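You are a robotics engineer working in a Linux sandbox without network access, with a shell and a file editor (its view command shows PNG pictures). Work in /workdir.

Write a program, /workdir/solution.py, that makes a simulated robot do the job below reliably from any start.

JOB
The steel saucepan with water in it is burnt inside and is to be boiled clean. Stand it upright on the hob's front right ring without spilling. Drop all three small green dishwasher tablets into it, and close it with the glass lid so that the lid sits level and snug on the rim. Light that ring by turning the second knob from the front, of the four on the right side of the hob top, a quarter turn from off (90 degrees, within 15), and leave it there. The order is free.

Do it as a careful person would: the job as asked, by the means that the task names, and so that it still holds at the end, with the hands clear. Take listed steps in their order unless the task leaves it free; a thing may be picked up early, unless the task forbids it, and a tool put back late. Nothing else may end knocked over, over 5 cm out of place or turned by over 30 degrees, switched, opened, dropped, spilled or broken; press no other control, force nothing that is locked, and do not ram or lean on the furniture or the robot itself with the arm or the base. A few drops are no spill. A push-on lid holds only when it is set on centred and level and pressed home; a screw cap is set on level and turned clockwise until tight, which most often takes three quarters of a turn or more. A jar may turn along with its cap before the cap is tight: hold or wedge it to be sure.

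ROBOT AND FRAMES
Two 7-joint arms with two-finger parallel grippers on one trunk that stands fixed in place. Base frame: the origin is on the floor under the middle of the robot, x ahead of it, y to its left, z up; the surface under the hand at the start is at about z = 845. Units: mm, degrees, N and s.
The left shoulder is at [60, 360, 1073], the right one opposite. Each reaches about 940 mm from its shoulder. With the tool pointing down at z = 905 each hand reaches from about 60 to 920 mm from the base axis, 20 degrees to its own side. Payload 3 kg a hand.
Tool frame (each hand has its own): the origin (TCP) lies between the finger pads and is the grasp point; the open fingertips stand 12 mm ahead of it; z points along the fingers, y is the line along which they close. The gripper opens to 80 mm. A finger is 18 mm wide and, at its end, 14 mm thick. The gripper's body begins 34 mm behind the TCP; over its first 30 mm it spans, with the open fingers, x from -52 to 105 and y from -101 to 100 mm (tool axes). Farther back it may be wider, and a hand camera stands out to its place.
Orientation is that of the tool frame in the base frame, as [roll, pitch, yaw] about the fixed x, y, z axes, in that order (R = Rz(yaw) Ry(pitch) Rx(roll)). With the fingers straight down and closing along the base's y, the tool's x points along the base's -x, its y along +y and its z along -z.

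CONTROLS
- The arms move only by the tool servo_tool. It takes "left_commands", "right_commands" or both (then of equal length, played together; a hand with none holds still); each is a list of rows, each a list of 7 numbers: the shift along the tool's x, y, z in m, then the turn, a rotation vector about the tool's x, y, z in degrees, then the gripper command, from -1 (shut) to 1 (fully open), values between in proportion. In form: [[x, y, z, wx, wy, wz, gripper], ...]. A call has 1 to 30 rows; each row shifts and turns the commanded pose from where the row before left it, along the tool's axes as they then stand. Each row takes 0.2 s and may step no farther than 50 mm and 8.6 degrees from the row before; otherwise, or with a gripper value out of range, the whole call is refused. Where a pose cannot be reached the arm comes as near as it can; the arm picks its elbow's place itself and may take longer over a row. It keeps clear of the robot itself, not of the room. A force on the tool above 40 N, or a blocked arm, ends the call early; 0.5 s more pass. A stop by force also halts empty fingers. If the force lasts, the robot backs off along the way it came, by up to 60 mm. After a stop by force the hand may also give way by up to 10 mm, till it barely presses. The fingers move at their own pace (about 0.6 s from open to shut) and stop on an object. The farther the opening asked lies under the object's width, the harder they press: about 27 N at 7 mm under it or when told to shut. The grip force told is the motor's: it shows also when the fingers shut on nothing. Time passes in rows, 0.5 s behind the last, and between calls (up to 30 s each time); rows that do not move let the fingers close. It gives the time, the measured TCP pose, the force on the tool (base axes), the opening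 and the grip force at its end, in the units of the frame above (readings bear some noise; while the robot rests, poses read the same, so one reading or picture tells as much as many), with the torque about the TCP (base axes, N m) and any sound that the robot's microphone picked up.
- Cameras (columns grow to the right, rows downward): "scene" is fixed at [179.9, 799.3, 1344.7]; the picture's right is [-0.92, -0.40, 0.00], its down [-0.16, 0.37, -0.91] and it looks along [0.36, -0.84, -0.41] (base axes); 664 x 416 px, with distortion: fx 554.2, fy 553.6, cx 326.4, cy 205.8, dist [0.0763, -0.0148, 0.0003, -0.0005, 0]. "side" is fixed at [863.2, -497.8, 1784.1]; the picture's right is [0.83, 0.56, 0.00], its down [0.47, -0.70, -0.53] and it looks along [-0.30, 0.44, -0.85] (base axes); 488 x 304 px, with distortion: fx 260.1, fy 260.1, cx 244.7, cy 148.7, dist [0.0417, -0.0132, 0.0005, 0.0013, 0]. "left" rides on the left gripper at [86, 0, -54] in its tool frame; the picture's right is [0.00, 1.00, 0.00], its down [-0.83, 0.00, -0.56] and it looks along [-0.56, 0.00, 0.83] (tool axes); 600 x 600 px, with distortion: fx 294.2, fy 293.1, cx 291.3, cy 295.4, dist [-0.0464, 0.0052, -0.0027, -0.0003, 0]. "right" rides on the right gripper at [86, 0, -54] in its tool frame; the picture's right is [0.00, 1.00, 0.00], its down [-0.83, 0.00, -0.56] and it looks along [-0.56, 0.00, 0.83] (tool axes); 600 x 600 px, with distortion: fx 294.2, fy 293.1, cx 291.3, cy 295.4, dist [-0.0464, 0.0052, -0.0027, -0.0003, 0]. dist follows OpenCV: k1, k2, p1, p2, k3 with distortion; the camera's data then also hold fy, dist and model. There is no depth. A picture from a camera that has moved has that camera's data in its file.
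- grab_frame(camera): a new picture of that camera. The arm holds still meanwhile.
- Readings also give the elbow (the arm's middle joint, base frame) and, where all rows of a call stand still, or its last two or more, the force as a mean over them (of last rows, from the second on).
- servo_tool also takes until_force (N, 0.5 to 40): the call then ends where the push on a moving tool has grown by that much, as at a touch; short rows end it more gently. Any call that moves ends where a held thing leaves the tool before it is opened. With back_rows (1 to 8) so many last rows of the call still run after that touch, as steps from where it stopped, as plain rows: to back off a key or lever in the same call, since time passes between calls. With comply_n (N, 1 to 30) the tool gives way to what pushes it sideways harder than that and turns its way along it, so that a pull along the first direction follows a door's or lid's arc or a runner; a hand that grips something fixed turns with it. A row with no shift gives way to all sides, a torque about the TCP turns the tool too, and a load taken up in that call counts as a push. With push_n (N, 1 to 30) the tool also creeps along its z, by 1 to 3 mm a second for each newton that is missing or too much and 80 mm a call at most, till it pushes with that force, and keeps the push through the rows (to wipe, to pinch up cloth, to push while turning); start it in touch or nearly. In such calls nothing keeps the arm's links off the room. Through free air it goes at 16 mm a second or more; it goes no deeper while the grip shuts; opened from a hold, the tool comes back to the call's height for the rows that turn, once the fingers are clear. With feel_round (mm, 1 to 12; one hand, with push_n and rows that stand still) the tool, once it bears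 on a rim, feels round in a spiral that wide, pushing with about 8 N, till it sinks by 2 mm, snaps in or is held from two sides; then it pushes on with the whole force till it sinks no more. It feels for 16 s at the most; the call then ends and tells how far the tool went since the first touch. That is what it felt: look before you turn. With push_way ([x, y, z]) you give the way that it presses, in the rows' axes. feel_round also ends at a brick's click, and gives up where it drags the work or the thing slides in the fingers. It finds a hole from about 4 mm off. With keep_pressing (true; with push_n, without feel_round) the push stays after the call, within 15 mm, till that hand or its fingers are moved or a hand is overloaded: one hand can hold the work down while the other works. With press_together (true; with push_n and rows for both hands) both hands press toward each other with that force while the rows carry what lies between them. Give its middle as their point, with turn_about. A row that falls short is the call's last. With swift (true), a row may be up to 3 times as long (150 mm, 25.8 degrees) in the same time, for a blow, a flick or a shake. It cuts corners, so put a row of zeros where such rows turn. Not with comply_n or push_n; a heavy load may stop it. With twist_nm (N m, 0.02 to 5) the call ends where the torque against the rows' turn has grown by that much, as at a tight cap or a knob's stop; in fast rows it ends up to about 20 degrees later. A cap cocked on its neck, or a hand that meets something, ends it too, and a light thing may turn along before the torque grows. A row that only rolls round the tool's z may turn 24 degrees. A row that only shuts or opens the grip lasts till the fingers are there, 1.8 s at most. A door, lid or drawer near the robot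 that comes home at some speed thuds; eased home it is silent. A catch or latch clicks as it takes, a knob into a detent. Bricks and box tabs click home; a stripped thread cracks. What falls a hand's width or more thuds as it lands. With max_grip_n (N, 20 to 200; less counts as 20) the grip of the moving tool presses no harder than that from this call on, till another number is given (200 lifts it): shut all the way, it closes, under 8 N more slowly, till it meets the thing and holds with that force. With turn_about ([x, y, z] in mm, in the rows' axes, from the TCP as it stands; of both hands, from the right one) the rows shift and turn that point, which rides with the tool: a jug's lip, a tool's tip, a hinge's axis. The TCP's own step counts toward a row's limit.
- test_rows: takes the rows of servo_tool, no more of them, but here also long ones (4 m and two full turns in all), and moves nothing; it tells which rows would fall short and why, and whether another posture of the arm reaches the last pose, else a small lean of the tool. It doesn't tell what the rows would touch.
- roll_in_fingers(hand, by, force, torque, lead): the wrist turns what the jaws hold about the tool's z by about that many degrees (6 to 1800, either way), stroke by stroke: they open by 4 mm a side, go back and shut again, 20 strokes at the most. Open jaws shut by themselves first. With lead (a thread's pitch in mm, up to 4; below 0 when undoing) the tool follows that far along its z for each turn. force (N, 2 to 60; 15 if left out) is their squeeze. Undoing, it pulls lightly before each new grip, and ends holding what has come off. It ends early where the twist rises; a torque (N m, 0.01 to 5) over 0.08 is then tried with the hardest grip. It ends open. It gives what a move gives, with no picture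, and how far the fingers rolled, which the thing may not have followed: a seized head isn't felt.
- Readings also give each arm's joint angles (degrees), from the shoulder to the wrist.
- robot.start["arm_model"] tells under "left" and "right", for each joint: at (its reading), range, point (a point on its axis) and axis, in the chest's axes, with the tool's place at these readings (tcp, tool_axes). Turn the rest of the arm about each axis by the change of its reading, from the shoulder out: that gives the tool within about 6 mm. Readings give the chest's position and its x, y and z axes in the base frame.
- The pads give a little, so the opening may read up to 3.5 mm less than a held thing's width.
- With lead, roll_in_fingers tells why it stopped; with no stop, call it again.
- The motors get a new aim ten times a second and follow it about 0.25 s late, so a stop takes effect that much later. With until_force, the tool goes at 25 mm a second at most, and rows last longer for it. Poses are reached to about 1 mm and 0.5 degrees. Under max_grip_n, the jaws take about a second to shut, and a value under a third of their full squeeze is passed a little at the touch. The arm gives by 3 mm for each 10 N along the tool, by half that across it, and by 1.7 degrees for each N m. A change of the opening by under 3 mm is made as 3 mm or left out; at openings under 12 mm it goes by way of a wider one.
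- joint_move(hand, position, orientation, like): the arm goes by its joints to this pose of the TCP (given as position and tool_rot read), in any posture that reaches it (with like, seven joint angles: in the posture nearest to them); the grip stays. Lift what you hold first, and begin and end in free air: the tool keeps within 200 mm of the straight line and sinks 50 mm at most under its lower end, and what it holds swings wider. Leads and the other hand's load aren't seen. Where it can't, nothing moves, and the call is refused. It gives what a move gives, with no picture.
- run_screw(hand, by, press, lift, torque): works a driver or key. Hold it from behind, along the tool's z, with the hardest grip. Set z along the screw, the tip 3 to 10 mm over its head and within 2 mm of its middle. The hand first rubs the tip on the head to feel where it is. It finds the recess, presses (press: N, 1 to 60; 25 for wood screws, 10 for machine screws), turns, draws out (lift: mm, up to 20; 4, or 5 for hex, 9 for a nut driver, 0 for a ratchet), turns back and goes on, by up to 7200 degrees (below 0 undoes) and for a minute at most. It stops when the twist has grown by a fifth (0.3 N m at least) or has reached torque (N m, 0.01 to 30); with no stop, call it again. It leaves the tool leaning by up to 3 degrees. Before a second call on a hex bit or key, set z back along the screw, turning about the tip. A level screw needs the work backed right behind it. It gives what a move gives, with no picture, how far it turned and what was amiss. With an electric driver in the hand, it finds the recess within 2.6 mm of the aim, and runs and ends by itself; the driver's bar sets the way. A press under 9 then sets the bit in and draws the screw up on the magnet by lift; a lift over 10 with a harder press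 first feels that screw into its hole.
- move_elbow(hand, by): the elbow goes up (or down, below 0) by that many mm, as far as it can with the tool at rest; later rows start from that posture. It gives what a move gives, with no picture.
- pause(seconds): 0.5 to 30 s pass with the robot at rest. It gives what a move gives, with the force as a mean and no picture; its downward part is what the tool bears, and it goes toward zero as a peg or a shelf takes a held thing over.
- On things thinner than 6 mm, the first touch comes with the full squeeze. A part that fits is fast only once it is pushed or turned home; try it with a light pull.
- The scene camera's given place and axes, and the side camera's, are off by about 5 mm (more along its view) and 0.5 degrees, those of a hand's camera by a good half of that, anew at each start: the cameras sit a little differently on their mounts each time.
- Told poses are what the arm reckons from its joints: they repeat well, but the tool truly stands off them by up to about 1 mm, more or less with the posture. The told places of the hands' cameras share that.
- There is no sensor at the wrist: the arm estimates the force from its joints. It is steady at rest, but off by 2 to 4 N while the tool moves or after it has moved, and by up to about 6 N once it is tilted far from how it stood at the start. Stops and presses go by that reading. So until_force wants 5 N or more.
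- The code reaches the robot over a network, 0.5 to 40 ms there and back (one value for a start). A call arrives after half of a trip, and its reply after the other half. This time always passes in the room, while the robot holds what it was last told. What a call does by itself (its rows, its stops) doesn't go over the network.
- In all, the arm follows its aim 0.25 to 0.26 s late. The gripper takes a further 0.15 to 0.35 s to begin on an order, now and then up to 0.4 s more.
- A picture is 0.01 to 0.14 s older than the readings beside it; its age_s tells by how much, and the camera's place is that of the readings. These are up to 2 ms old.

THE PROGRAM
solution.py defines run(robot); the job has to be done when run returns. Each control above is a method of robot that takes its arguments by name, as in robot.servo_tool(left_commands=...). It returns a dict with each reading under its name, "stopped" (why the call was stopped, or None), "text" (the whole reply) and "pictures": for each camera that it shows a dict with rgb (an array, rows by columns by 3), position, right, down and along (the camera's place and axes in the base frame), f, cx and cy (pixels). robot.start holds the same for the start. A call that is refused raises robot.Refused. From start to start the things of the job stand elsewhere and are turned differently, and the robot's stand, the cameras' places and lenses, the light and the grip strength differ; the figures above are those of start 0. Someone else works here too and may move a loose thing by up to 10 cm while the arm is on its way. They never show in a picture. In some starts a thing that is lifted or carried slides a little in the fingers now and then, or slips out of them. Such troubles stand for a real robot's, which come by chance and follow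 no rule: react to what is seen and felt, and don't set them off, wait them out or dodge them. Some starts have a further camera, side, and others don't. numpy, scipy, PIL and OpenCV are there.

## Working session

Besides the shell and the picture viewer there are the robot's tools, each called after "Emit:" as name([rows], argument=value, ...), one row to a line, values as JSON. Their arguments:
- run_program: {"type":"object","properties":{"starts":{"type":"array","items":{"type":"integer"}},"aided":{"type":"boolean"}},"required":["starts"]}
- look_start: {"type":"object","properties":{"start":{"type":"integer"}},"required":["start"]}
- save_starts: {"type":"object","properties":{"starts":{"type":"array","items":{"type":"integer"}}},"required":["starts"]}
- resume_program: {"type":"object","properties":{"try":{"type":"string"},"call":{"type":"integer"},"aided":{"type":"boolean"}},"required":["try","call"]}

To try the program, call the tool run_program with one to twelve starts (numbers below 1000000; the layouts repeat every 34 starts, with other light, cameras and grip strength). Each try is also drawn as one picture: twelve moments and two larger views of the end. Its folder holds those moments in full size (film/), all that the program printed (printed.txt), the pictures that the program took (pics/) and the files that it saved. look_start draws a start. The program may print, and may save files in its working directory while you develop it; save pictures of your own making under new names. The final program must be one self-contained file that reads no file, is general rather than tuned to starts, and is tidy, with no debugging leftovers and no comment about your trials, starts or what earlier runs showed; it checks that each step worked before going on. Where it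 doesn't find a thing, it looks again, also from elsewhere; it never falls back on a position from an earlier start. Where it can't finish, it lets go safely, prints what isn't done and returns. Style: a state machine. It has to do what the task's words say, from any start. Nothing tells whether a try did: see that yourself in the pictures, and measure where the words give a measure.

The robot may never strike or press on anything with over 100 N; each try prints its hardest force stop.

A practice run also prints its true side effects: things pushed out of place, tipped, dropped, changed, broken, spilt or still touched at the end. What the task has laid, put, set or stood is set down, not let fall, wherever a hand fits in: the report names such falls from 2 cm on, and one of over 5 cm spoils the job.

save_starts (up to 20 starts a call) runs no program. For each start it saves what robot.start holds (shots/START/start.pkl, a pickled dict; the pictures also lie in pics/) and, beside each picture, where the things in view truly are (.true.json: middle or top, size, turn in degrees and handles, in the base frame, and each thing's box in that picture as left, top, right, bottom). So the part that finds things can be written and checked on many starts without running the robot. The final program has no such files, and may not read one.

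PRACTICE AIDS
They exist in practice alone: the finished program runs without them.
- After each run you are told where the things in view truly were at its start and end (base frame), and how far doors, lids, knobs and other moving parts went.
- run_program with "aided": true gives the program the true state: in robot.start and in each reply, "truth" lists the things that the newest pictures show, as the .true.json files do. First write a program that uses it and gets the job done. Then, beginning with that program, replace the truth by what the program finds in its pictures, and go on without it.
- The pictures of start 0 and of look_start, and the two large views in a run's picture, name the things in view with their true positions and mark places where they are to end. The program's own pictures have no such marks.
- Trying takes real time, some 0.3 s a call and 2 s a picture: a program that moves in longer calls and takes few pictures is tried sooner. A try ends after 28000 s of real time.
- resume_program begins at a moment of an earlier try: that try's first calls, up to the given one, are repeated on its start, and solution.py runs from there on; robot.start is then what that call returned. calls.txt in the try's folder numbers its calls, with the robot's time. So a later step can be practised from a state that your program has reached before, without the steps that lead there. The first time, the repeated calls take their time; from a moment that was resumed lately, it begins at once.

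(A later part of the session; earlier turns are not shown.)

```bash
cd /workdir; sed -n 1,480p solution.py
```

```text
"""Boil the saucepan clean: tablets in, ring lit, pan on the ring, lid on.

All places come from the two hand cameras. Lengths are mm, angles degrees, and
heights in the constants are above the worktop.
"""
import itertools
from collections import Counter
from contextlib import suppress
from dataclasses import dataclass, replace

import cv2
import numpy as np
from scipy import ndimage
from scipy.optimize import least_squares
from scipy.signal import fftconvolve
from scipy.spatial.transform import Rotation

WORKTOP = 845.0
CRUISE_LOW = WORKTOP + 150          # at this z a hand clears the pan on the worktop,
CRUISE_HIGH = WORKTOP + 235         # and at this one the pan on the hob
CARRY_CLEAR = 18.0                  # from the carried pan down to whatever it passes

PAN_R, PAN_WALL_R, PAN_H = 88.7, 81.5, 93.0
HANDLE_END, HANDLE_H = 265.0, 85.0
TABLET_W, TABLET_L, TABLET_H = 26.0, 36.0, 14.0
TABLET_GRIP = 27.5, 18.5            # the fingers' gap on a tablet, whichever way they hold it: middle and spread
LID_R, GLASS_R, LID_KNOB_R = 89.5, 78.3, 20.0
LID_GRIP = 43.0                     # the lid knob's middle above the lid's steel band
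LID_REST = 32.0                     # that band while the lid lies on its trivet
LID_SEAT = 5.0                      # that band above the rim while the lid is on
BURNER_R, BURNER_H, SUPPORT_H = 36.0, 35.0, 48.0
BURNER_ASIDE = 173.0                # from the foremost knob to the front right burner
KNOB_R, KNOB_BASE_H, KNOB_TOP_H, KNOB_PITCH = 19.5, 20.0, 33.0, 80.5

ELBOW_UP = [-12, -25, -12, 129, -5, 76, -22]     # the joint angles of a parked arm
UP = np.array([0.0, 0.0, 1.0])


class Trouble(Exception):
    """A step did not go as it should."""


class OutOfReach(Trouble):
    """A hand did not get all the way to its pose."""


def unit(angle):
    """Horizontal unit vector(s) at this angle from the base's x."""
    a = np.radians(angle)
    return np.stack([np.cos(a), np.sin(a), np.zeros_like(a)], -1)


def bearing(vector):
    return np.degrees(np.arctan2(vector[..., 1], vector[..., 0]))


def wrap(angle, period=360.0):
    return (angle + period / 2) % period - period / 2


def spin(vector, angle):
    return Rotation.from_euler("z", angle, degrees=True).apply(vector)


def tilt(normal):
    return np.degrees(np.arctan2(np.hypot(normal[0], normal[1]), normal[2]))


def at_height(point, z):
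    return np.array([point[0], point[1], z], float)


def gap_xy(a, b):
    return np.hypot(a[..., 0] - b[..., 0], a[..., 1] - b[..., 1])


# ---------------------------------------------------------------- pictures

class Camera:
    """What is learnt about a hand camera: its mounting error and its colour cast."""

    def __init__(self):
        self.error = np.zeros(6)    # shift (mm) and turn (degrees) in its own axes
        self.white = np.ones(3, np.float32)


class View:
    """One picture of a hand camera, with the geometry to measure in it."""

    def __init__(self, picture, camera, finger_gap):
        self.camera = camera
        self.raw = np.asarray(picture["rgb"], np.float32) + 4
        self.told_position = np.asarray(picture["position"], float)
        self.told_axes = np.array([picture[k] for k in ("right", "down", "along")], float).T
        self.focal = np.array([picture["f"], picture.get("fy", picture["f"])])
        self.centre = np.array([picture["cx"], picture["cy"]])
        self.dist = np.asarray(picture.get("dist", np.zeros(5)), float)
        rows, cols = np.indices(self.raw.shape[:2])
        x, y = (cols - self.centre[0]) / self.focal[0], (rows - self.centre[1]) / self.focal[1]
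        between_fingers = (abs(x) < finger_gap / 200 - 0.06) & (y < 0.68)
        self.clear = ((y < 0.25) | between_fingers).astype(np.float32)

    @property
    def rgb(self):
        return self.raw / self.camera.white

    @property
    def position(self):
        return self.told_position + self.told_axes @ self.camera.error[:3]

    @property
    def axes(self):
        return self.told_axes @ Rotation.from_rotvec(self.camera.error[3:], degrees=True).as_matrix()

    def project(self, points):
        local = (np.asarray(points, float) - self.position) @ self.axes
        depth = np.maximum(local[..., 2], 1e-3)
        x, y = np.clip(local[..., 0] / depth, -2, 2), np.clip(local[..., 1] / depth, -2, 2)
        k1, k2, p1, p2, k3 = self.dist
        r = x * x + y * y
        s = 1 + r * (k1 + r * (k2 + r * k3))
        bent = np.stack([x * s + 2 * p1 * x * y + p2 * (r + 2 * x * x),
                         y * s + p1 * (r + 2 * y * y) + 2 * p2 * x * y], -1)
        return self.centre + self.focal * bent

    def rays(self, pixels):
        bent = (np.asarray(pixels, float).reshape(-1, 1, 2) - self.centre) / self.focal
        flat = cv2.undistortPoints(bent, np.eye(3), self.dist).reshape(-1, 2)
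        return np.c_[flat, np.ones(len(flat))] @ self.axes.T

    def on_level(self, pixels, z):
        rays = self.rays(pixels)
        return self.position + rays * ((z - self.position[2]) / rays[:, 2])[:, None]

    def sample(self, points):
        """Colours at a 2-D array of points, and where the picture shows them."""
        pixels = self.project(points).astype(np.float32)
        colours = cv2.remap(self.rgb, pixels, None, cv2.INTER_LINEAR, borderMode=cv2.BORDER_REPLICATE)
        return colours, cv2.remap(self.clear, pixels, None, cv2.INTER_LINEAR) > 0.99


class Grid:
    """A level raster over a part of the base frame; rows run along x."""

    def __init__(self, low, high, step):
        self.low, self.step = np.array(low[:2], float), step
        axes = [np.arange(low[k], high[k], step) for k in (0, 1)]
        self.xy = np.stack(np.meshgrid(*axes, indexing="ij"), -1)
        self.shape = self.xy.shape[:2]

    @classmethod
    def around(cls, point, reach, step):
        return cls(np.asarray(point[:2]) - reach, np.asarray(point[:2]) + reach, step)

    def points(self, z):
        return np.dstack([self.xy, np.full(self.shape, z)])

    def read(self, image, points):
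        cells = np.rint((points[..., :2] - self.low) / self.step).astype(int)
        cells = np.clip(cells, 0, np.array(self.shape) - 1)
        return image[cells[..., 0], cells[..., 1]]

    def best(self, score, z):
        cell = np.unravel_index(np.argmax(score), self.shape)
        return at_height(self.xy[cell], z), score[cell]

    def peaks(self, score, z, count):
        cells = np.argwhere((score == ndimage.maximum_filter(score, 3)) & (score > 0))
        return [at_height(self.xy[tuple(cell)], z) for cell in cells[np.argsort(-score[tuple(cells.T)])[:count]]]


def woodiness(rgb):
    """1 on the orange worktop, 0 on grey, green and black things."""
    red, green, blue = np.moveaxis(np.log(rgb + 4), -1, 0)
    return np.clip((red - blue - 0.3) / 0.35, 0, 1) * np.clip((red - green - 0.05) / 0.12, 0, 1)


def greenness(rgb):
    red, green, blue = np.moveaxis(np.log(rgb), -1, 0)
    return np.minimum(green - red + 0.04, (green - blue) * 0.6)


def edge_directions(rgb, seen):
    """Edges as complex numbers: twice their normal's angle, 1 long where they are distinct."""
    tone = cv2.GaussianBlur(np.log(rgb + 10), (0, 0), 0.8)
    gx, gy = np.gradient(tone, axis=(0, 1))
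    field = ((gx + 1j * gy) ** 2).sum(-1) / ((gx ** 2 + gy ** 2).sum(-1) + 0.012)
    return field * ndimage.binary_erosion(seen, iterations=2)


def ring_kernel(inner, outer, step):
    """Mean over an annulus, and the doubled radial direction in it."""
    n = int(outer / step) + 2
    offsets = (np.arange(-n, n + 1)[:, None] + 1j * np.arange(-n, n + 1)) * step
    weight = np.clip(np.minimum(abs(offsets) - inner, outer - abs(offsets)) / step + 0.5, 0, 1)
    return weight / weight.sum(), np.exp(2j * np.angle(offsets))


def ring_mean(image, grid, inner, outer):
    return fftconvolve(image, ring_kernel(inner, outer, grid.step)[0], "same")


def circle_score(view, grid, z, radius):
    """For each cell: the share of a circle round it that runs along edges."""
    weight, radial = ring_kernel(radius - grid.step, radius + grid.step, grid.step)
    return fftconvolve(edge_directions(*view.sample(grid.points(z))), weight * radial.conj(), "same").real


def disc_score(view, grid, z, radius):
    """For each cell: how well a black disc on a lighter ground fits there."""
    rgb, seen = view.sample(grid.points(z))
    dark = np.clip((0.6 - rgb.mean(-1) / np.median(view.rgb.mean(-1))) / 0.25, 0, 1) * seen
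    disc = ring_mean(dark, grid, -1, radius - 3) - ring_mean(dark, grid, radius + 4, radius + 16)
    return np.maximum(disc, 0) * (ring_mean(seen, grid, -1, radius + 6) > 0.98)


def block_score(view, grid, z, length, width):
    """For each cell: the share of a rectangle round it, turned any way, that runs along edges."""
    edges = edge_directions(*view.sample(grid.points(z)))
    offsets = np.arange(-length, length + 1, grid.step)
    scores = []
    for turn in np.exp(1j * np.radians(np.arange(0, 180, 6))):
        local = (offsets[:, None] + 1j * offsets) / turn
        along, across = abs(local.real) - length / 2, abs(local.imag) - width / 2
        ends, sides = (abs(along) < 1.5) & (across < -2), (abs(across) < 1.5) & (along < -2)
        shares = [fftconvolve(edges, part / part.sum() / turn ** 2, "same").real for part in (ends, sides)]
        scores.append(np.minimum(shares[0], -shares[1]))
    return np.max(scores, axis=0)


def edge_points(view, centre, radius, reach, normal=UP):
    """Pixels of the sharpest edge within `reach` of a circle, and their share of all looked for."""
    first = np.cross([0, 1, 0], normal)
    first /= np.linalg.norm(first)
    turn = np.linspace(0, 2 * np.pi, 120, endpoint=False)[:, None]
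    spokes = np.cos(turn) * first + np.sin(turn) * np.cross(normal, first)
    radii = radius + np.arange(-reach - 1, reach + 1.01, 0.2)
    rgb, seen = view.sample(centre + spokes[:, None] * radii[:, None])
    tone = ndimage.gaussian_filter(np.log(rgb + 10), (0.6, 2, 0), order=(0, 1, 0), mode=("wrap", "nearest", "nearest"))
    slope = np.linalg.norm(tone, axis=-1) / 0.2
    peak = slope.argmax(1)
    good = seen.all(1) & (peak > 2) & (peak < len(radii) - 3) & (slope.max(1) > 0.05)
    return view.project(centre + spokes[good] * radii[peak[good], None]), good.mean()


def fit_circle(view, centre, radius):
    """Refine a level circle in one view: (centre, radius, share of it that lies on an edge)."""
    centre = np.array(centre, float)
    for reach in (2.5, 1.5, 1.0):
        pixels, share = edge_points(view, centre, radius, reach)
        if share < 0.25:
            return centre, radius, 0.0
        points = view.on_level(pixels, centre[2])
        fit = least_squares(lambda q: gap_xy(points, q) - q[2], [*centre[:2], radius], loss="cauchy", f_scale=0.4)
        centre[:2], radius = fit.x[:2], fit.x[2]
    return centre, radius, share * np.mean(abs(fit.fun) < 0.9)


def fit_band(view, centre, guess, radii):
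    """Refine flat circles of known radii round one centre in space: (centre, normal, share on edges)."""
    def normal(q):
        return np.r_[q[3:], 1] / np.linalg.norm(np.r_[q[3:], 1])

    def misfit(q, rays, radius):
        depth = (q[:3] - view.position) @ normal(q) / (rays @ normal(q))
        return np.linalg.norm(view.position + rays * depth[:, None] - q[:3], axis=1) - radius

    pose = np.r_[centre, guess[:2] / guess[2]]
    for reach in (4, 3, 2, 1.5, 1):
        pixels, shares = zip(*(edge_points(view, pose[:3], radius, reach, normal(pose)) for radius in radii))
        if min(shares) < 0.2:
            return pose[:3], normal(pose), 0.0
        edges = view.rays(np.vstack(pixels)), np.repeat(radii, [len(found) for found in pixels])
        fit = least_squares(misfit, pose, args=edges, loss="cauchy", f_scale=0.4, x_scale=[1, 1, 1, 0.01, 0.01])
        pose = fit.x
    return pose[:3], normal(pose), np.mean(shares) * np.mean(abs(fit.fun) < 0.9)


def match_grain(first, second, grid, z):
    """Pixel pairs where two views show the same piece of wood grain."""
    half, play = 16, 8
    plans, wood = [], True
    for view in (first, second):
        rgb, seen = view.sample(grid.points(z))
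        tone = np.log(rgb[..., 1])
        plans.append(cv2.GaussianBlur(tone, (0, 0), 0.8) - cv2.GaussianBlur(tone, (0, 0), 3))
        wood = wood & seen & (woodiness(cv2.blur(rgb, (3, 3))) > 0.7)
    wood = ndimage.minimum_filter(wood, 2 * half + 6, mode="constant")
    here, there = [], []
    for row, col in np.argwhere(wood[::14, ::14]) * 14:
        top, left, size = row - half - play, col - half - play, 2 * (half + play) + 1
        window = plans[1][max(top, 0):top + size, max(left, 0):left + size]
        if window.shape != (size, size):
            continue
        patch = plans[0][row - half:row + half + 1, col - half:col + half + 1]
        match = cv2.matchTemplate(window, patch, cv2.TM_CCOEFF_NORMED)
        i, j = np.unravel_index(match.argmax(), match.shape)
        if match[i, j] < 0.55 or not (0 < i < 2 * play and 0 < j < 2 * play):
            continue
        local = match[i - 1:i + 2, j - 1:j + 2]
        slope = np.array([local[2, 1] - local[0, 1], local[1, 2] - local[1, 0]]) / 2
        mixed = (local[2, 2] + local[0, 0] - local[0, 2] - local[2, 0]) / 4
        bend = np.array([[local[2, 1] + local[0, 1] - 2 * local[1, 1], mixed],
                         [mixed, local[1, 2] + local[1, 0] - 2 * local[1, 1]]])
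        fine = -np.linalg.lstsq(bend, slope, rcond=None)[0]
        if abs(fine).max() < 1:
            here.append(at_height(grid.xy[row, col], z))
            there.append(at_height(grid.xy[row, col] + (fine + [i - play, j - play]) * grid.step, z))
    return (first.project(here), second.project(there)) if here else None


def calibrate(views, cameras, z):
    """Find the cameras' mounting errors from the grain of the worktop, at height z, seen twice."""
    grid = Grid((250, -800), (900, 350), 1.25)
    pairs = [(a, b, match_grain(a, b, grid, z)) for a, b in itertools.combinations(views, 2)]
    pairs = [pair for pair in pairs if pair[2] is not None]
    mounting = np.tile([2, 2, 3, 0.25, 0.25, 0.25], len(cameras))
    spread = np.r_[mounting, np.tile([0.4, 0.4, 0.4], len(views))]

    def misfit(values):
        for camera, error in zip(cameras, values[:len(mounting)].reshape(-1, 6)):
            camera.error = error
        arm_error = dict(zip(views, values[len(mounting):].reshape(-1, 3)))

        def on_worktop(view, pixels):
            return view.on_level(pixels, z - arm_error[view][2]) + arm_error[view]
        misses = [(on_worktop(a, pa) - on_worktop(b, pb)) / np.sqrt(len(pa) + 10) * 12 for a, b, (pa, pb) in pairs]
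        softened = [np.arcsinh(2 * miss[:, :2].ravel()) / 2 for miss in misses]
        return np.concatenate(softened + [values / spread])

    misfit(least_squares(misfit, np.zeros(len(spread)), x_scale=spread, max_nfev=25).x)


# ------------------------------------------------------------ finding things

@dataclass
class Pan:
    rim: np.ndarray                 # the middle of the rim
    yaw: float                      # the way the handle points

    def on_handle(self, distance):
        return self.rim + distance * unit(self.yaw) + (HANDLE_H - PAN_H) * UP

    def handle_gap(self, points):
        along = np.clip((points[..., :2] - self.rim[:2]) @ unit(self.yaw)[:2], 0, HANDLE_END)
        return gap_xy(points, self.rim + along[..., None] * unit(self.yaw))

    def hides(self, view, points):
        """Which of these points lie behind the pan or its handle in the view."""
        def ray_at(z):
            share = (z - points[..., 2:]) / (view.position[2] - points[..., 2:])
            return points + share * (view.position - points)
        body = [gap_xy(ray_at(self.rim[2] - depth), self.rim) < PAN_R + 6 for depth in (0, 30, 60, PAN_H)]
        return np.any(body, axis=0) | (self.handle_gap(ray_at(self.rim[2] - 6)) < 20)


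@dataclass(eq=False)
class Tablet:
    top: np.ndarray
    yaw: float                      # the way its long side runs
    green: bool                     # False if it shows its white underside


@dataclass
class Hob:
    ring: np.ndarray                # the front right ring, on top of the pan support
    knobs: np.ndarray               # the tops of the four knobs, from the front
    yaw: float                      # the way from its front to its back


def find_hob(views):
    """A row of four round knobs with a black burner cap beside the foremost, or None."""
    grid = Grid((350, -150), (1050, 650), 1.5)
    knobs = ndimage.maximum_filter(np.max([circle_score(v, grid, WORKTOP + KNOB_BASE_H, KNOB_R) for v in views], 0), 3)
    caps = {view: disc_score(view, grid, WORKTOP + BURNER_H, BURNER_R) for view in views}
    any_cap = ndimage.maximum_filter(np.max(list(caps.values()), 0), 9)
    rows = []
    for yaw in np.arange(-8.0, 8.1, 1.0):
        steps, aside = np.outer(np.arange(4) * KNOB_PITCH, unit(yaw)), BURNER_ASIDE * unit(yaw + 90)
        row = np.mean([grid.read(knobs, grid.xy + step[:2]) for step in steps], 0)
        first, score = grid.best(row * grid.read(any_cap, grid.xy + aside[:2]), WORKTOP + KNOB_TOP_H)
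        rows.append((score, Hob(at_height(first + aside, WORKTOP + SUPPORT_H), first + steps, yaw)))
    score, hob = max(rows, key=lambda row: row[0])
    near = gap_xy(grid.xy, hob.ring) < 15
    nearest_first = [caps[view] - gap_xy(view.position, hob.ring) / 1000 for view in views]
    cap, plain = grid.best(np.max(nearest_first, 0) * near, hob.ring[2])
    return replace(hob, ring=(hob.ring + cap) / 2) if score > 0.22 and plain > 0.3 else None


def read_knob(view, top):
    """A hob knob seen from above: (middle of its top, the way its mark points), or None."""
    base = top + (KNOB_BASE_H - KNOB_TOP_H) * UP
    grid = Grid.around(top, 36, 0.5)
    centre, _ = grid.best(circle_score(view, grid, base[2], KNOB_R) * (gap_xy(grid.xy, top) < 10), base[2])
    centre, radius, share = fit_circle(view, centre, KNOB_R)
    if share < 0.3 or abs(radius - KNOB_R) > 2:
        return None
    centre[2] = top[2]
    rgb, _ = view.sample(grid.points(top[2]))
    tone = cv2.GaussianBlur(np.log(rgb.mean(-1)), (0, 0), 1)
    gx, gy = np.gradient(tone)
    bar = np.degrees(np.angle(-((gx + 1j * gy) ** 2)[gap_xy(grid.xy, centre) < 13].sum())) / 2
    along, across = ((grid.xy - centre[:2]) @ unit(bar + turn)[:2] for turn in (0, 90))
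    groove = (ndimage.median_filter(tone, 15) - tone) * (abs(across) < 2.5)
    ahead, behind = (groove[abs(along - end) < 3].max() for end in (12, -12))
    if abs(ahead - behind) < 0.15:
        return None
    return centre, bar if ahead > behind else bar + 180


def find_handle(view, rim, expected=None):
    """The way the handle points from this rim, and how plainly it shows."""
    yaws = np.arange(0, 360, 0.5) if expected is None else expected + np.arange(-30, 30, 0.5)
    along = np.linspace(112, 240, 33)
    half = np.interp(along, [112, 150, 240], [8.5, 9.5, 12.5])
    axis = rim + (HANDLE_H - PAN_H + 2) * UP + unit(yaws)[:, None] * along[:, None]

    def strip(offset):
        return view.sample(axis + unit(yaws + 90)[:, None] * offset[:, None])

    middle, seen = strip(0 * half)
    sides = []
    for side in (1, -1):
        inner, (outer, seen_outer) = strip(side * (half - 2.5))[0], strip(side * (half + 3))
        step = np.linalg.norm(np.log(inner + 10) - np.log(outer + 10), axis=-1)
        sides.append((np.clip(step / 0.6, 0, 1) * (1 - woodiness(inner)) * (1 - woodiness(middle))
                      * (0.5 + 0.5 * woodiness(outer)) * seen * seen_outer).mean(1))
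    score = ndimage.gaussian_filter1d(np.sqrt(sides[0] * sides[1]), 1, mode="wrap")
    return wrap(yaws[score.argmax()]), score.max()


def find_rim(view, near, reach, share=0.58):
    """The middle of the pan's rim within `reach` of a guess, if this share of it shows, or None."""
    grid = Grid.around(near, reach + PAN_R + 10, 1.5)
    hollow = 1 - ring_mean(woodiness(view.sample(grid.points(near[2]))[0]), grid, 45, 80)
    score = circle_score(view, grid, near[2], PAN_R) * hollow * (gap_xy(grid.xy, near) < reach)
    fits = [fit_circle(view, guess, PAN_R) for guess in grid.peaks(score, near[2], 8)]
    fits = [fit for fit in fits if abs(fit[1] - PAN_R) < 3 and fit[2] > share]
    return max(fits, key=lambda fit: fit[2] - 0.05 * abs(fit[1] - PAN_R))[0] if fits else None


def find_pan(views, ring):
    """The best of all steel rims of the pan's size with a long handle, on the worktop or the hob, or None."""
    places = (Grid((200, -850), (950, 200), 2.5), WORKTOP + PAN_H), (Grid.around(ring, 220, 2.5), ring[2] + PAN_H)
    found = []
    for view, (grid, z) in itertools.product(views, places):
        rgb, seen = view.sample(grid.points(z))
        hollow = ring_mean((1 - woodiness(rgb)) * seen, grid, 45, 80)
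        scores = circle_score(view, grid, z, PAN_R) * hollow
        for rim in grid.peaks(scores * (scores > 0.2), z, 3):
            yaw, plain = max((find_handle(v, rim) for v in views), key=lambda handle: handle[1])
            found.append((grid.read(scores, rim) * plain, Pan(rim, yaw)))
    score, pan = max(found, key=lambda candidate: candidate[0], default=(0, None))
    return pan if score > 0.14 else None


def find_lid(views, places):
    """A black knob over the middle of a steel circle, in any of these places, each (middle, reach).

    Returns the point under the knob, at that place's level, on which the two best views agree, or None.
    """
    found = []
    for near, reach in places:
        grid = Grid.around(near, reach + LID_R + 10, 2.0)
        scores = [disc_score(view, grid, near[2] + LID_GRIP, LID_KNOB_R)
                  * (ndimage.maximum_filter(circle_score(view, grid, near[2], LID_R), 9) + 0.1) for view in views]
        agreed = np.sqrt(np.sort(np.maximum(scores, 0), axis=0)[-2:]).mean(0) ** 2
        found.append(grid.best(agreed * (gap_xy(grid.xy, near) < reach), near[2]))
    lid, score = max(found, key=lambda candidate: candidate[1])
    return lid if score > 0.15 else None


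def find_band(view, knob, loosely=False):
    """The lid's steel band under a knob at about this place: (middle, normal), or None."""
    stages = [[(1, 0, 0), (3, 3, 0), (0, 0, 0.05)], [(0, 8, 0.05), (0, 2, 0.14), (0, 2, 0.25)]]
    if loosely:
        stages.append(itertools.product([0], (-28, -19, -10, 8, 15, 22), (0.02, 0.14)))
    fits = []
    for stage in stages:
        for (aside, lower, slope), way in itertools.product(stage, unit(np.arange(0.0, 360.0, 60.0))):
```

View /tmp/ends.png

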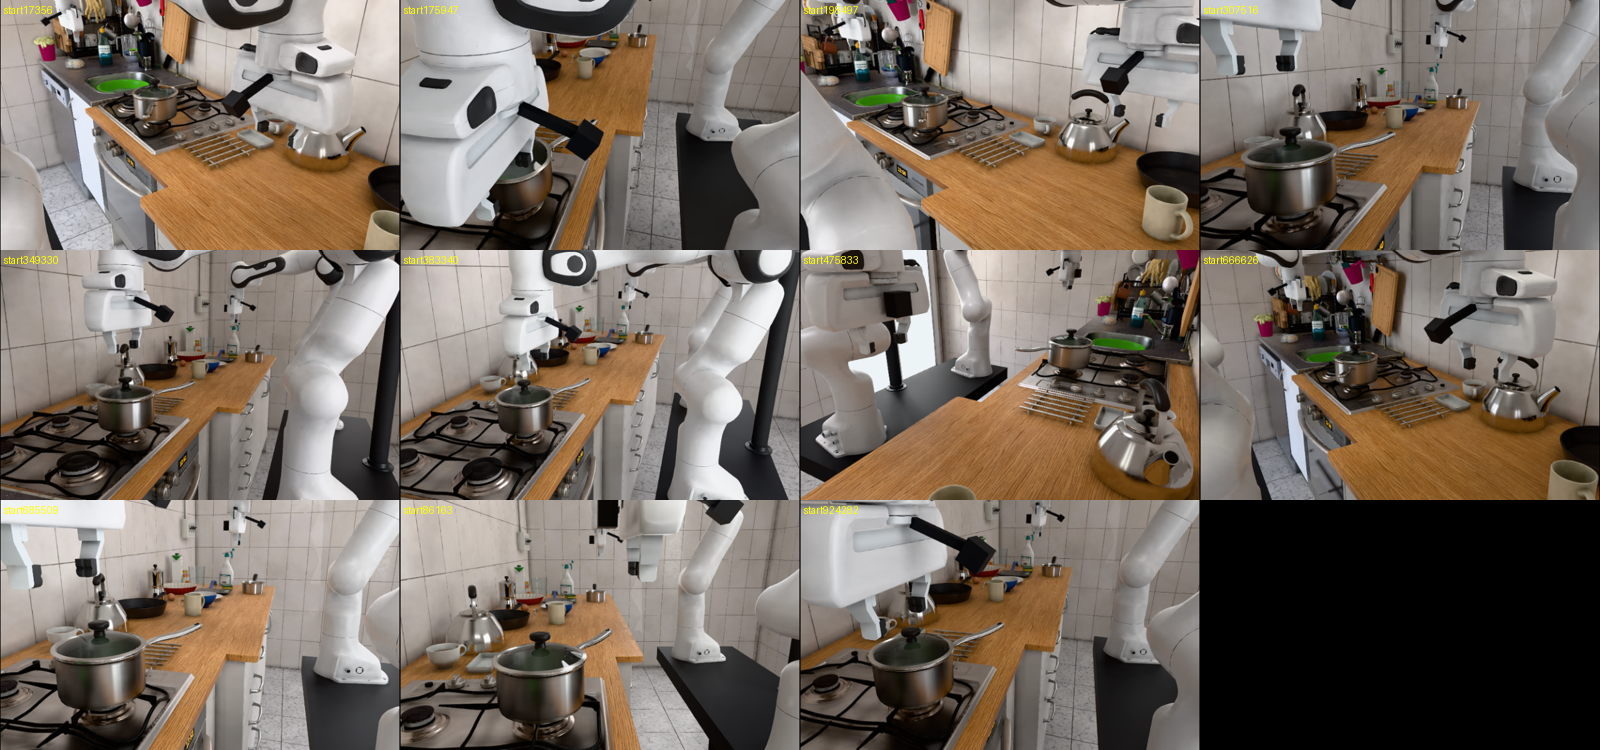

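```bash
cd /workdir; sed -n 480,940p solution.py
```

```text
        for (aside, lower, slope), way in itertools.product(stage, unit(np.arange(0.0, 360.0, 60.0))):
            normal = (UP + slope * way) / np.hypot(1, slope)
            fits.append(fit_band(view, knob + aside * way - lower * UP - LID_GRIP * normal, normal, (GLASS_R, LID_R)))
        band, normal, share = max(fits, key=lambda fit: fit[2] + 0.035 * (tilt(fit[1]) < 1.5))
        if share > (0.62 if loosely else 0.45):
            break
    return (band, normal) if share > 0.3 else None


def wood_cells(view, grid, z):
    """Cells about as red and as bright as most of the wood in the picture."""
    def tones(rgb):
        return np.log(rgb[..., 0] / rgb[..., 1]), np.log(rgb[..., 1])
    picture = cv2.GaussianBlur(view.rgb, (0, 0), 1.2)
    usual = np.median(tones(picture[woodiness(picture) > 0.7]), axis=1)
    rgb, seen = view.sample(grid.points(z))
    red, light = tones(cv2.GaussianBlur(rgb, (0, 0), 0.5))
    return seen & (red > usual[0] - 0.18) & (light > usual[1] - 1.15)


def green_cells(view, grid, z):
    rgb, seen = view.sample(grid.points(z))
    rgb = cv2.GaussianBlur(rgb, (0, 0), 1 / grid.step)
    green = (greenness(rgb) > 0.06) & (rgb[..., 1] > 0.5 * np.median(view.rgb[..., 1]))
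    return ndimage.binary_opening(green & seen, iterations=round(3 / grid.step))


def count_in_pan(view, pan):
    """How many tablets lie in the pan: by their green, or by their outline where the white side is up."""
    grid, z = Grid.around(pan.rim, PAN_WALL_R, 1.0), pan.rim[2] - PAN_H + TABLET_H + 4
    to_wall = PAN_WALL_R - gap_xy(grid.xy, pan.rim)
    green = green_cells(view, grid, z) & (to_wall > 4)
    areas = np.bincount(ndimage.label(green)[0].ravel())[1:] / ((TABLET_W + 2) * (TABLET_L + 2))
    free = (to_wall > 15) & ~ndimage.binary_dilation(green, iterations=8)
    outlined = (block_score(view, grid, z, TABLET_L, TABLET_W) > 0.33) & free
    white = ndimage.label(ndimage.binary_dilation(outlined, iterations=8))[1]
    return int(np.maximum(np.rint(areas[areas > 0.08]), 1).sum()) + white


def find_tablets(view, grid, z, green):
    """Blocks of a tablet's size with their tops at about this height: green ones, or else white ones amid wood."""
    cells = greens = green_cells(view, grid, z)
    if not green:
        wood = wood_cells(view, grid, z)
        light = view.sample(grid.points(z))[0][..., 1] > 0.7 * np.median(view.rgb[..., 1])
        cells = ndimage.binary_opening(light & ~wood, iterations=3)
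    labels, tablets = ndimage.label(cells)[0], []
    for label, box in enumerate(ndimage.find_objects(labels), 1):
        blob = labels[box] == label
        middle, (a, b), angle = cv2.minAreaRect(grid.xy[box][blob].astype(np.float32))
        a, b, top = a + grid.step, b + grid.step, at_height(middle, z)
        if not (11 < min(a, b) < 40 and 22 < max(a, b) < 50 and blob.sum() * grid.step ** 2 > 0.7 * a * b):
            continue
        if green or (greens[box][blob].mean() < 0.7 and wood[abs(gap_xy(grid.xy, top) - 32) < 4].mean() > 0.6):
            tablets.append(Tablet(top, angle if a > b else angle + 90, green))
    return tablets


# -------------------------------------------------------------------- arms

@dataclass
class Pose:
    """A hand pointing down, its camera behind it as seen along `yaw`; `lean` tips the fingers forward."""
    position: np.ndarray
    yaw: float
    lean: float = 0.0
    roll: float = 0.0

    @classmethod
    def of(cls, position, axes):
        yaw, pitch, roll = Rotation.from_matrix(axes * [-1, 1, -1]).as_euler("ZYX", degrees=True)
        return cls(np.array(position, float), yaw, -pitch, roll)

    @classmethod
    def looking_at(cls, target, yaw, height, lean):
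        """Has the target in the clear part of the picture; a lean of -20 sees it from straight above."""
        camera = target + height * (UP - np.tan(np.radians(lean + 20)) * unit(yaw))
        return cls(camera - cls(camera, yaw, lean).axes @ [86, 0, -54], yaw, lean)

    @property
    def axes(self):
        return Rotation.from_euler("ZYX", [self.yaw, -self.lean, self.roll], degrees=True).as_matrix() * [-1, 1, -1]

    def raised(self, by):
        return replace(self, position=self.position + by * UP)

    def no_lower_than(self, z):
        return self.raised(max(z - self.position[2], 0))


class Hand:
    """One arm with its gripper and camera."""

    def __init__(self, arms, side):
        self.arms, self.side = arms, side
        self.sign = 1 if side == "left" else -1
        self.shoulder = np.array(arms.reading["chest position"]) + [60, 360 * self.sign, 0]
        self.axes = self.measured_axes      # as commanded: the rows of a move count from these
        self.opening = 80.0
        self.took_from = None               # the pose in which it took what it holds
        self.camera = Camera()
        patches = [[(x, side * y, -18) for x in (8, 9, 10)] for side in (-1, 1) for y in (50, 52, 54)]
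        view = View(arms.reading["pictures"][side], self.camera, 0)
        grey = np.median(view.sample(self.pose.position + np.array(patches) @ self.axes.T)[0], axis=(0, 1))
        self.camera.white = grey / grey.mean()

    @property
    def measured_axes(self):
        return Rotation.from_euler("xyz", self.arms.reading[self.side + "_tool_rot"], degrees=True).as_matrix()

    @property
    def pose(self):
        return Pose.of(self.arms.reading[self.side + "_position"], self.axes)

    @property
    def gap(self):
        return self.arms.reading[self.side + "_finger_gap"]

    @property
    def holds(self):
        return self.opening == 0 and self.gap > 2.5

    def wrist(self, pose):
        """The way of the fingers, the wrist's place from the shoulder and its twist from mid-range."""
        fingers = np.sin(np.radians(pose.lean)) * unit(pose.yaw) - np.cos(np.radians(pose.lean)) * UP
        place = pose.position - 207 * fingers - self.shoulder
        return fingers, place, wrap(pose.yaw - bearing(place) + 45 * self.sign)

    def turn(self, start, goal):
        """The change of yaw between two poses that stays within the wrist's range."""
        (_, here, twist_here), (_, there, twist_there) = self.wrist(start), self.wrist(goal)
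        return twist_there + bearing(there) - twist_here - bearing(here)

    def reaches(self, pose, spare=0.0):
        fingers, place, twist = self.wrist(pose)
        along = (place * fingers).sum(-1)
        stretch = np.hypot(along, np.linalg.norm(np.cross(place, fingers), axis=-1) - 88)
        return ((stretch < 695 - spare) & (abs(twist) < 150) & (gap_xy(place, UP) > 290 + spare)
                & (place[..., 0] > 215))

    def move(self, *poses, **options):
        return self.arms.move({self: poses}, **options)

    def travel(self, pose):
        """Go to a pose above everything that stands on the worktop."""
        cruise = self.arms.cruise
        self.move(self.pose.no_lower_than(cruise), pose.no_lower_than(cruise), pose)

    def set_fingers(self, opening):
        self.opening = opening
        self.arms.send({self: [[0, 0, 0, 0, 0, 0, opening / 40 - 1]]})

    def lower(self, pose):
        """Come down gently, feeling for anything in the way."""
        self.move(pose, step=10, touch=7)
        if self.pose.position[2] > pose.position[2] + 4:
            raise Trouble(f"the {self.side} hand met something on its way down")

    def straddle(self, pose, opening):
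        """Bring the open fingers down on either side of a thing."""
        self.opening = opening
        self.travel(pose.raised(45))
        self.lower(pose)

    def close_on(self, name, width, slack=5.0):
        self.set_fingers(0)
        self.check_grip(name, width, slack)

    def check_grip(self, name, width, slack=5.0):
        if abs(self.gap - width) > slack:
            raise Trouble(f"the {self.side} hand does not hold the {name}: its fingers are {self.gap:.0f} mm apart")

    def let_go(self, play=20.0):
        self.took_from = None
        self.set_fingers(min(self.gap + play, 80))

    def look(self):
        picture = self.arms.robot.grab_frame(camera=self.side)["pictures"][self.side]
        return View(picture, self.camera, self.gap if self.opening else 0)

    def look_at(self, target, yaw, height, lean=-10.0):
        """Take a picture from above a target, with the reachable yaw nearest to the given one."""
        poses = [Pose.looking_at(target, yaw + turn, height, lean + more)
                 for more in (0, 15, 30) for turn in sorted(range(-165, 181, 15), key=abs)]
        pose = next((pose for pose in poses if self.reaches(pose)), None)
        if pose is None:
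            raise Trouble(f"the {self.side} hand cannot look at {target.round()}")
        if self.took_from is None:
            self.opening = 80.0
        self.travel(pose)
        return self.look()

    def park(self):
        """Wait high up on the arm's own side, and bring back an elbow that has wandered off."""
        pose = Pose(self.shoulder + [380, 190 * self.sign, 100], 0.0)
        if gap_xy(self.pose.position, pose.position) > 10:
            with suppress(OutOfReach):
                self.travel(pose)
        if abs(np.subtract(self.arms.reading[self.side + "_joint angles"], ELBOW_UP)).max() > 12:
            self.arms.order("joint_move", hand=self.side, position=pose.position.tolist(),
                            orientation=[180, 0, 180], like=ELBOW_UP)
            self.axes = self.measured_axes


class Arms:
    """Both hands, and the latest readings of the robot."""

    def __init__(self, robot):
        self.robot, self.reading = robot, robot.start
        self.cruise = CRUISE_LOW
        self.left, self.right = self.hands = Hand(self, "left"), Hand(self, "right")

    def other(self, hand):
        return self.left if hand is self.right else self.right

    def order(self, control, **arguments):
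        """Give the robot an order; returns why it was stopped, if it was."""
        try:
            self.reading = getattr(self.robot, control)(**arguments)
        except self.robot.Refused as refusal:
            raise Trouble(f"a move was refused: {refusal}") from refusal
        return self.reading["stopped"]

    def send(self, rows, **options):
        commands = {hand.side + "_commands": np.array(rows[hand], float).tolist() for hand in rows}
        return self.order("servo_tool", **commands, **options)

    @staticmethod
    def glide(hands, starts, goals, step):
        """The poses on the way; two hands move as one rigid body."""
        changes = [np.array([hand.turn(a, b), b.lean - a.lean, b.roll - a.roll])
                   for hand, a, b in zip(hands, starts, goals)]
        length = max(max(np.linalg.norm(b.position - a.position), 6 * np.linalg.norm(change))
                     for a, b, change in zip(starts, goals, changes))
        here, there = (np.mean([pose.position for pose in poses], axis=0) for poses in (starts, goals))
        for t in np.linspace(0, 1, int(np.ceil((length - 0.1) / step)) + 1)[1:]:
            arms = [(1 - t) * spin(a.position - here, t * change[0]) + t * spin(b.position - there, (t - 1) * change[0])
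                    for a, b, change in zip(starts, goals, changes)]
            yield [Pose(here + t * (there - here) + arm, *([a.yaw, a.lean, a.roll] + t * change))
                   for a, arm, change in zip(starts, arms, changes)]

    def play(self, paths, step, options):
        """Send the rows that take the hands through their poses; returns why they were stopped, if they were."""
        hands = list(paths)
        stages = [[hand.pose for hand in hands]]
        for goals in zip(*paths.values()):
            stages += self.glide(hands, stages[-1], goals, step)
        rows = {hand: [[*(a.axes.T @ (b.position - a.position) / 1000),
                        *Rotation.from_matrix(a.axes.T @ b.axes).as_rotvec(degrees=True), hand.opening / 40 - 1]
                       for a, b in zip(poses, poses[1:])] for hand, poses in zip(hands, zip(*stages))}
        stopped = None
        for first in range(0, len(stages) - 1, 30):
            stopped = stopped or self.send({hand: rows[hand][first:first + 30] for hand in hands}, **options)
        for hand, goal in zip(hands, stages[-1]):
            astray = np.degrees(Rotation.from_matrix(goal.axes.T @ hand.measured_axes).magnitude())
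            hand.axes = hand.measured_axes if astray > (1 if hand.opening > 50 else 2) else goal.axes
        return stopped

    def move(self, paths, step=46.0, touch=None):
        """Take the hands through their poses, `step` mm a row. True if a touch of `touch` N ended it."""
        for _ in range(2):
            stopped = self.play(paths, step, {"until_force": touch} if touch else {})
            if stopped and not touch:
                raise Trouble(stopped)
            paths = {hand: poses[-1:] for hand, poses in paths.items()}
            short = [hand for hand, (goal,) in paths.items() if np.linalg.norm(hand.pose.position - goal.position) > 8]
            if stopped or not short:
                return bool(stopped)
        raise OutOfReach(f"the {short[0].side} hand fell short of {paths[short[0]][0].position.round()}")

    def carry(self, way, step):
        """Take a thing through these pairs of grips; a hand that has lost it keeps above it."""
        self.move({hand: [grips[hand].raised(0 if hand.holds else 60) for grips in way] for hand in self.hands}, step)

    def set_down(self, grips, touch=6):
        """Lower the hands that hold something to just under these grips. True if it came to bear."""
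        paths = {hand: [hand.pose.raised(grip.position[2] - 10 - hand.pose.position[2])]
                 for hand, grip in grips.items() if hand.holds}
        return bool(paths) and self.move(paths, step=4, touch=touch)


# ---------------------------------------------------------------- planning

class Scene:
    """The things of the job, and a map of the worktop round them."""

    def __init__(self, hob, pan, lid, trivet):
        self.hob, self.pan, self.lid, self.trivet = hob, pan, lid, trivet
        self.tablets = []
        self.grid = Grid((130, -900), (1000, 520), 2.5)
        self.bare = np.zeros(self.grid.shape, bool)
        self.steepness = np.zeros(self.grid.shape)

    @property
    def pan_on_hob(self):
        return self.pan.rim[2] > WORKTOP + PAN_H + SUPPORT_H / 2

    def add_view(self, view):
        """Each cell of the map is taken from the view that sees it most steeply, a newer one first."""
        points = self.grid.points(WORKTOP)
        seen, hidden = view.sample(points)[1], self.pan.hides(view, points)
        steepness = (view.position[2] - WORKTOP) / np.linalg.norm(points - view.position, axis=-1)
        newer = seen & ~hidden & (steepness > self.steepness - 0.04)
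        tablets = ndimage.binary_dilation(green_cells(view, self.grid, WORKTOP), iterations=4)
        self.bare[newer] = (wood_cells(view, self.grid, WORKTOP) | tablets)[newer]
        self.steepness[newer] = steepness[newer]
        beside_pan = gap_xy(points, self.pan.rim) < PAN_R + 20
        self.bare |= beside_pan & hidden & (self.steepness == 0)

    def add_tablets(self, views, near, reach, green):
        """Enter the tablets of one colour outside the pan, each as the steepest view shows it; returns those seen."""
        grid = Grid.around(near, reach + 30, 1.0)
        sightings = [(gap_xy(tablet.top, view.position), tablet) for view in views
                     for tablet in find_tablets(view, grid, WORKTOP + TABLET_H, green)
                     if gap_xy(tablet.top, near) < reach and not self.pan.hides(view, tablet.top)
                     and (green or gap_xy(tablet.top, self.lid) > LID_R)]
        found = []
        for _, tablet in sorted(sightings, key=lambda sighting: sighting[0]):
            if all(gap_xy(tablet.top, other.top) > 25 for other in found):
                found.append(tablet)
                self.bare |= (gap_xy(self.grid.xy, tablet.top) < 28) & (not green)
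        self.tablets = found + [old for old in self.tablets if all(gap_xy(old.top, t.top) > 25 for t in found)]
        return found

    def floor(self):
        """The cells in front of the worktop's edge."""
        top = ndimage.binary_opening(self.bare, iterations=3)
        return ndimage.binary_dilation(~np.maximum.accumulate(top, axis=0), iterations=4)

    def heights(self, lid=True, skip=None):
        """How high things stand over each cell; what is not known counts as tall."""
        xy, hob = self.grid.xy, self.hob
        back, left = ((xy - hob.ring[:2]) @ unit(hob.yaw + turn)[:2] for turn in (0, 90))
        clutter = ndimage.binary_opening(~self.bare & ~self.floor(), np.ones((2, 2)))
        clutter &= (gap_xy(xy, self.pan.rim) > PAN_R + 8) & (self.pan.handle_gap(xy) > 20)
        bulky = ndimage.binary_dilation(ndimage.binary_opening(clutter, iterations=3), iterations=12)
        layers = [clutter * np.select([left > -250, gap_xy(xy, self.trivet) < 160, bulky], [12, 22, 250], 12),
                  ((back > -120) & (left > -112)) * SUPPORT_H]
        layers += [(gap_xy(xy, knob) < KNOB_R + 2) * KNOB_TOP_H for knob in hob.knobs]
        layers += [(gap_xy(xy, t.top) < 20) * TABLET_H for t in self.tablets if t is not skip]
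        if lid:
            dome = np.interp(gap_xy(xy, self.lid), [LID_KNOB_R, LID_KNOB_R + 3, LID_R], [48, 24, 0])
            layers.append((gap_xy(xy, self.lid) < LID_R + 2) * (dome + self.lid[2] - WORKTOP))
        return np.max(layers, axis=0)

    def clearance(self, near, **left_out):
        """A function that tells how far a hand in a pose near this place stays from everything."""
        local, levels = Grid.around(near, 220, 4.0), np.arange(2, 260, 4.0)
        heights = self.grid.read(ndimage.maximum_filter(self.heights(**left_out), 2), local.xy)
        pan = (gap_xy(local.xy, self.pan.rim) < PAN_R + 2) | (self.pan.handle_gap(local.xy) < 14)
        heights = np.maximum(heights, pan * (self.pan.rim[2] - WORKTOP + 4))
        room = ndimage.distance_transform_edt(heights[..., None] < levels, sampling=4.0) - 2

        def measure(pose, opening):
            cells = (pose.position + hand_outline(opening) @ pose.axes.T - [*local.low, WORKTOP + 2]) / 4
            return ndimage.map_coordinates(room, cells.T, order=1, mode="nearest").min()
        return measure


def hand_outline(opening):
    """Points on the outside of the fingers, the gripper's body and the camera, in the tool's axes."""
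    fingers = [(x, side * (opening / 2 + y), z) for x in (-9, 0, 9) for side in (-1, 1)
               for y, z in ((0, 12), (14, 12), (18, -4), (24, -20))]
    body = itertools.product(np.linspace(-52, 52, 7), np.linspace(-101, 101, 13), (-34, -60, -90, -120))
    camera = itertools.product((70, 88, 105), (-30, -10, 10, 30), (-34, -70))
    return np.array([*fingers, *body, *camera], float)


@dataclass
class Grasp:
    hand: Hand
    pose: Pose
    opening: float


def drop_poses(pan, count):
    """Over a place in the pan of its own for each tablet, the fingers opening along the wall."""
    way = pan.yaw + 120 * count
    return [Pose(pan.rim + 36 * unit(way) - 18 * UP, way + turn) for turn in (0, 180)]


def plan_tablet_grasp(scene, hands, tablet, count, tried):
    """The plainest grasp with room round it, by a hand that also reaches the pan, or None.

    Grasps like those in `tried` come last.
    """
    room = scene.clearance(tablet.top, skip=tablet)
    options = []
    for turn, skew, lean in itertools.product((0, 90, 180, 270), (0, -12, 12), (0, -12, 12, -22, 20, -30)):
        width, length = (TABLET_L, TABLET_W) if turn % 180 else (TABLET_W, TABLET_L)
        middle = Pose(at_height(tablet.top, WORKTOP + 15 + abs(lean) / 12), tablet.yaw + turn + skew, lean)
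        repeats = sum(gap_xy(old.position, tablet.top) < 20 and abs(wrap(old.yaw - middle.yaw, 180)) < 30
                      for old in tried)
        for hand in hands:
            if not (hand.reaches(middle) and hand.reaches(middle.raised(150))
                    and any(hand.reaches(drop.raised(70)) for drop in drop_poses(scene.pan, count))):
                continue
            for play, shift in itertools.product((20, 11), (0, -length / 6, length / 6)):
                pose = replace(middle, position=middle.position + shift * unit(middle.yaw))
                opening = width + play + length * np.sin(np.radians(abs(skew)))
                spare = room(pose, opening)
                awkward = width / 5 + abs(lean) / 6 + abs(skew) / 3 + abs(shift) / 2 + abs(hand.wrist(pose)[2]) / 100
                if spare > 1.5:
                    merit = 5 * np.log(min(spare, 15)) + play / 4 - awkward - 20 * repeats
                    options.append((merit, Grasp(hand, pose, opening)))
    return max(options, key=lambda option: option[0])[1] if options else None


def plan_lid_grasp(scene, hand):
    room = scene.clearance(scene.lid, lid=False)
    poses = [Pose(scene.lid + LID_GRIP * UP, yaw, lean) for yaw in range(-180, 180, 15) for lean in (0, 8, 15)]
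    poses = [pose for pose in poses if hand.reaches(pose, 10) and hand.reaches(pose.raised(150)) and room(pose, 70) > 5]
    if not poses:
        raise Trouble("no hand fits round the lid's knob")
    return max(poses, key=lambda pose: min(room(pose, 70), 25) - pose.lean - abs(hand.wrist(pose)[2]) / 20)


def lifting_grips(arms, pan):
    """One hand alone cannot keep the pan level: the right takes the handle, the left the rim opposite."""
    return {arms.left: Pose(pan.rim - 81 * unit(pan.yaw) - 16 * UP, pan.yaw + 90, 20.0),
            arms.right: Pose(pan.on_handle(190) - 2 * UP, pan.yaw + 180)}


def can_lift(arms, pan, spare=0.0):
    fit = abs(wrap(pan.yaw + 105)) < 45 - spare / 2
    for hand, grip in lifting_grips(arms, pan).items():
        fit = fit & hand.reaches(grip, spare) & hand.reaches(grip.raised(100), spare)
    return fit


def sliding_grip(pan, turn):
    return Pose(pan.on_handle(140) - 2 * UP, pan.yaw + turn)


def plan_slide(scene, arms):
    """The pan's cheapest way over the bare worktop, off the tablets and to where both hands reach it."""
    shifts = np.arange(-20, 21) * 15.0
    x, y, turn = np.meshgrid(shifts, shifts, np.arange(36) * 10.0, indexing="ij")
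    pans, cell = Pan(scene.pan.rim + np.stack([x, y, 0 * x], -1), scene.pan.yaw + turn), (20, 20, 0)
    grid, heights = scene.grid, scene.heights()
    for_foot = ndimage.distance_transform_edt((heights == 0) & ~scene.floor(), sampling=grid.step)
    for_handle = ndimage.distance_transform_edt(heights < 50, sampling=grid.step)
    room = np.min([grid.read(for_foot, pans.rim) - PAN_WALL_R]
                  + [grid.read(for_handle, pans.on_handle(u)) - 16 for u in range(105, 266, 20)], axis=0)
    usable = (room > min(room[cell], 10) - 3) & (x > shifts[0]) & (y > shifts[0])
    usable &= arms.right.reaches(sliding_grip(pans, 0)) | arms.right.reaches(sliding_grip(pans, 180))
    toll = np.where(usable, (np.clip(40 - room, 0, None) / 12) ** 2, 1e6)
    crowding = sum(np.clip(wanted - gap_xy(part, tablet.top), 0, None) for tablet in scene.tablets
                   for part, wanted in ((pans.rim, PAN_R + 110), (pans.on_handle(190), 130)))
    ends = cost = 4 * toll + 2 * crowding + np.where(can_lift(arms, pans, 25), 0, 100 if scene.tablets else 1e6)
    strides = np.linalg.norm(np.indices((3, 3, 3)) - 1, axis=0)
    for _ in range(60):
        cost = np.minimum(cost, ndimage.grey_erosion(cost, structure=-strides, mode="wrap") + toll)
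    if cost[cell] >= 1e6:
        raise Trouble("there is no free way to slide the pan within reach of both hands")
    way = [scene.pan]
    strides[1, 1, 1] = 1e6
    while cost[cell] < ends[cell]:
        around = [(index + np.arange(-1, 2)) % size for index, size in zip(cell, cost.shape)]
        best = np.unravel_index(np.argmin(cost[np.ix_(*around)] + strides), strides.shape)
        cell = tuple(indices[k] for indices, k in zip(around, best))
```

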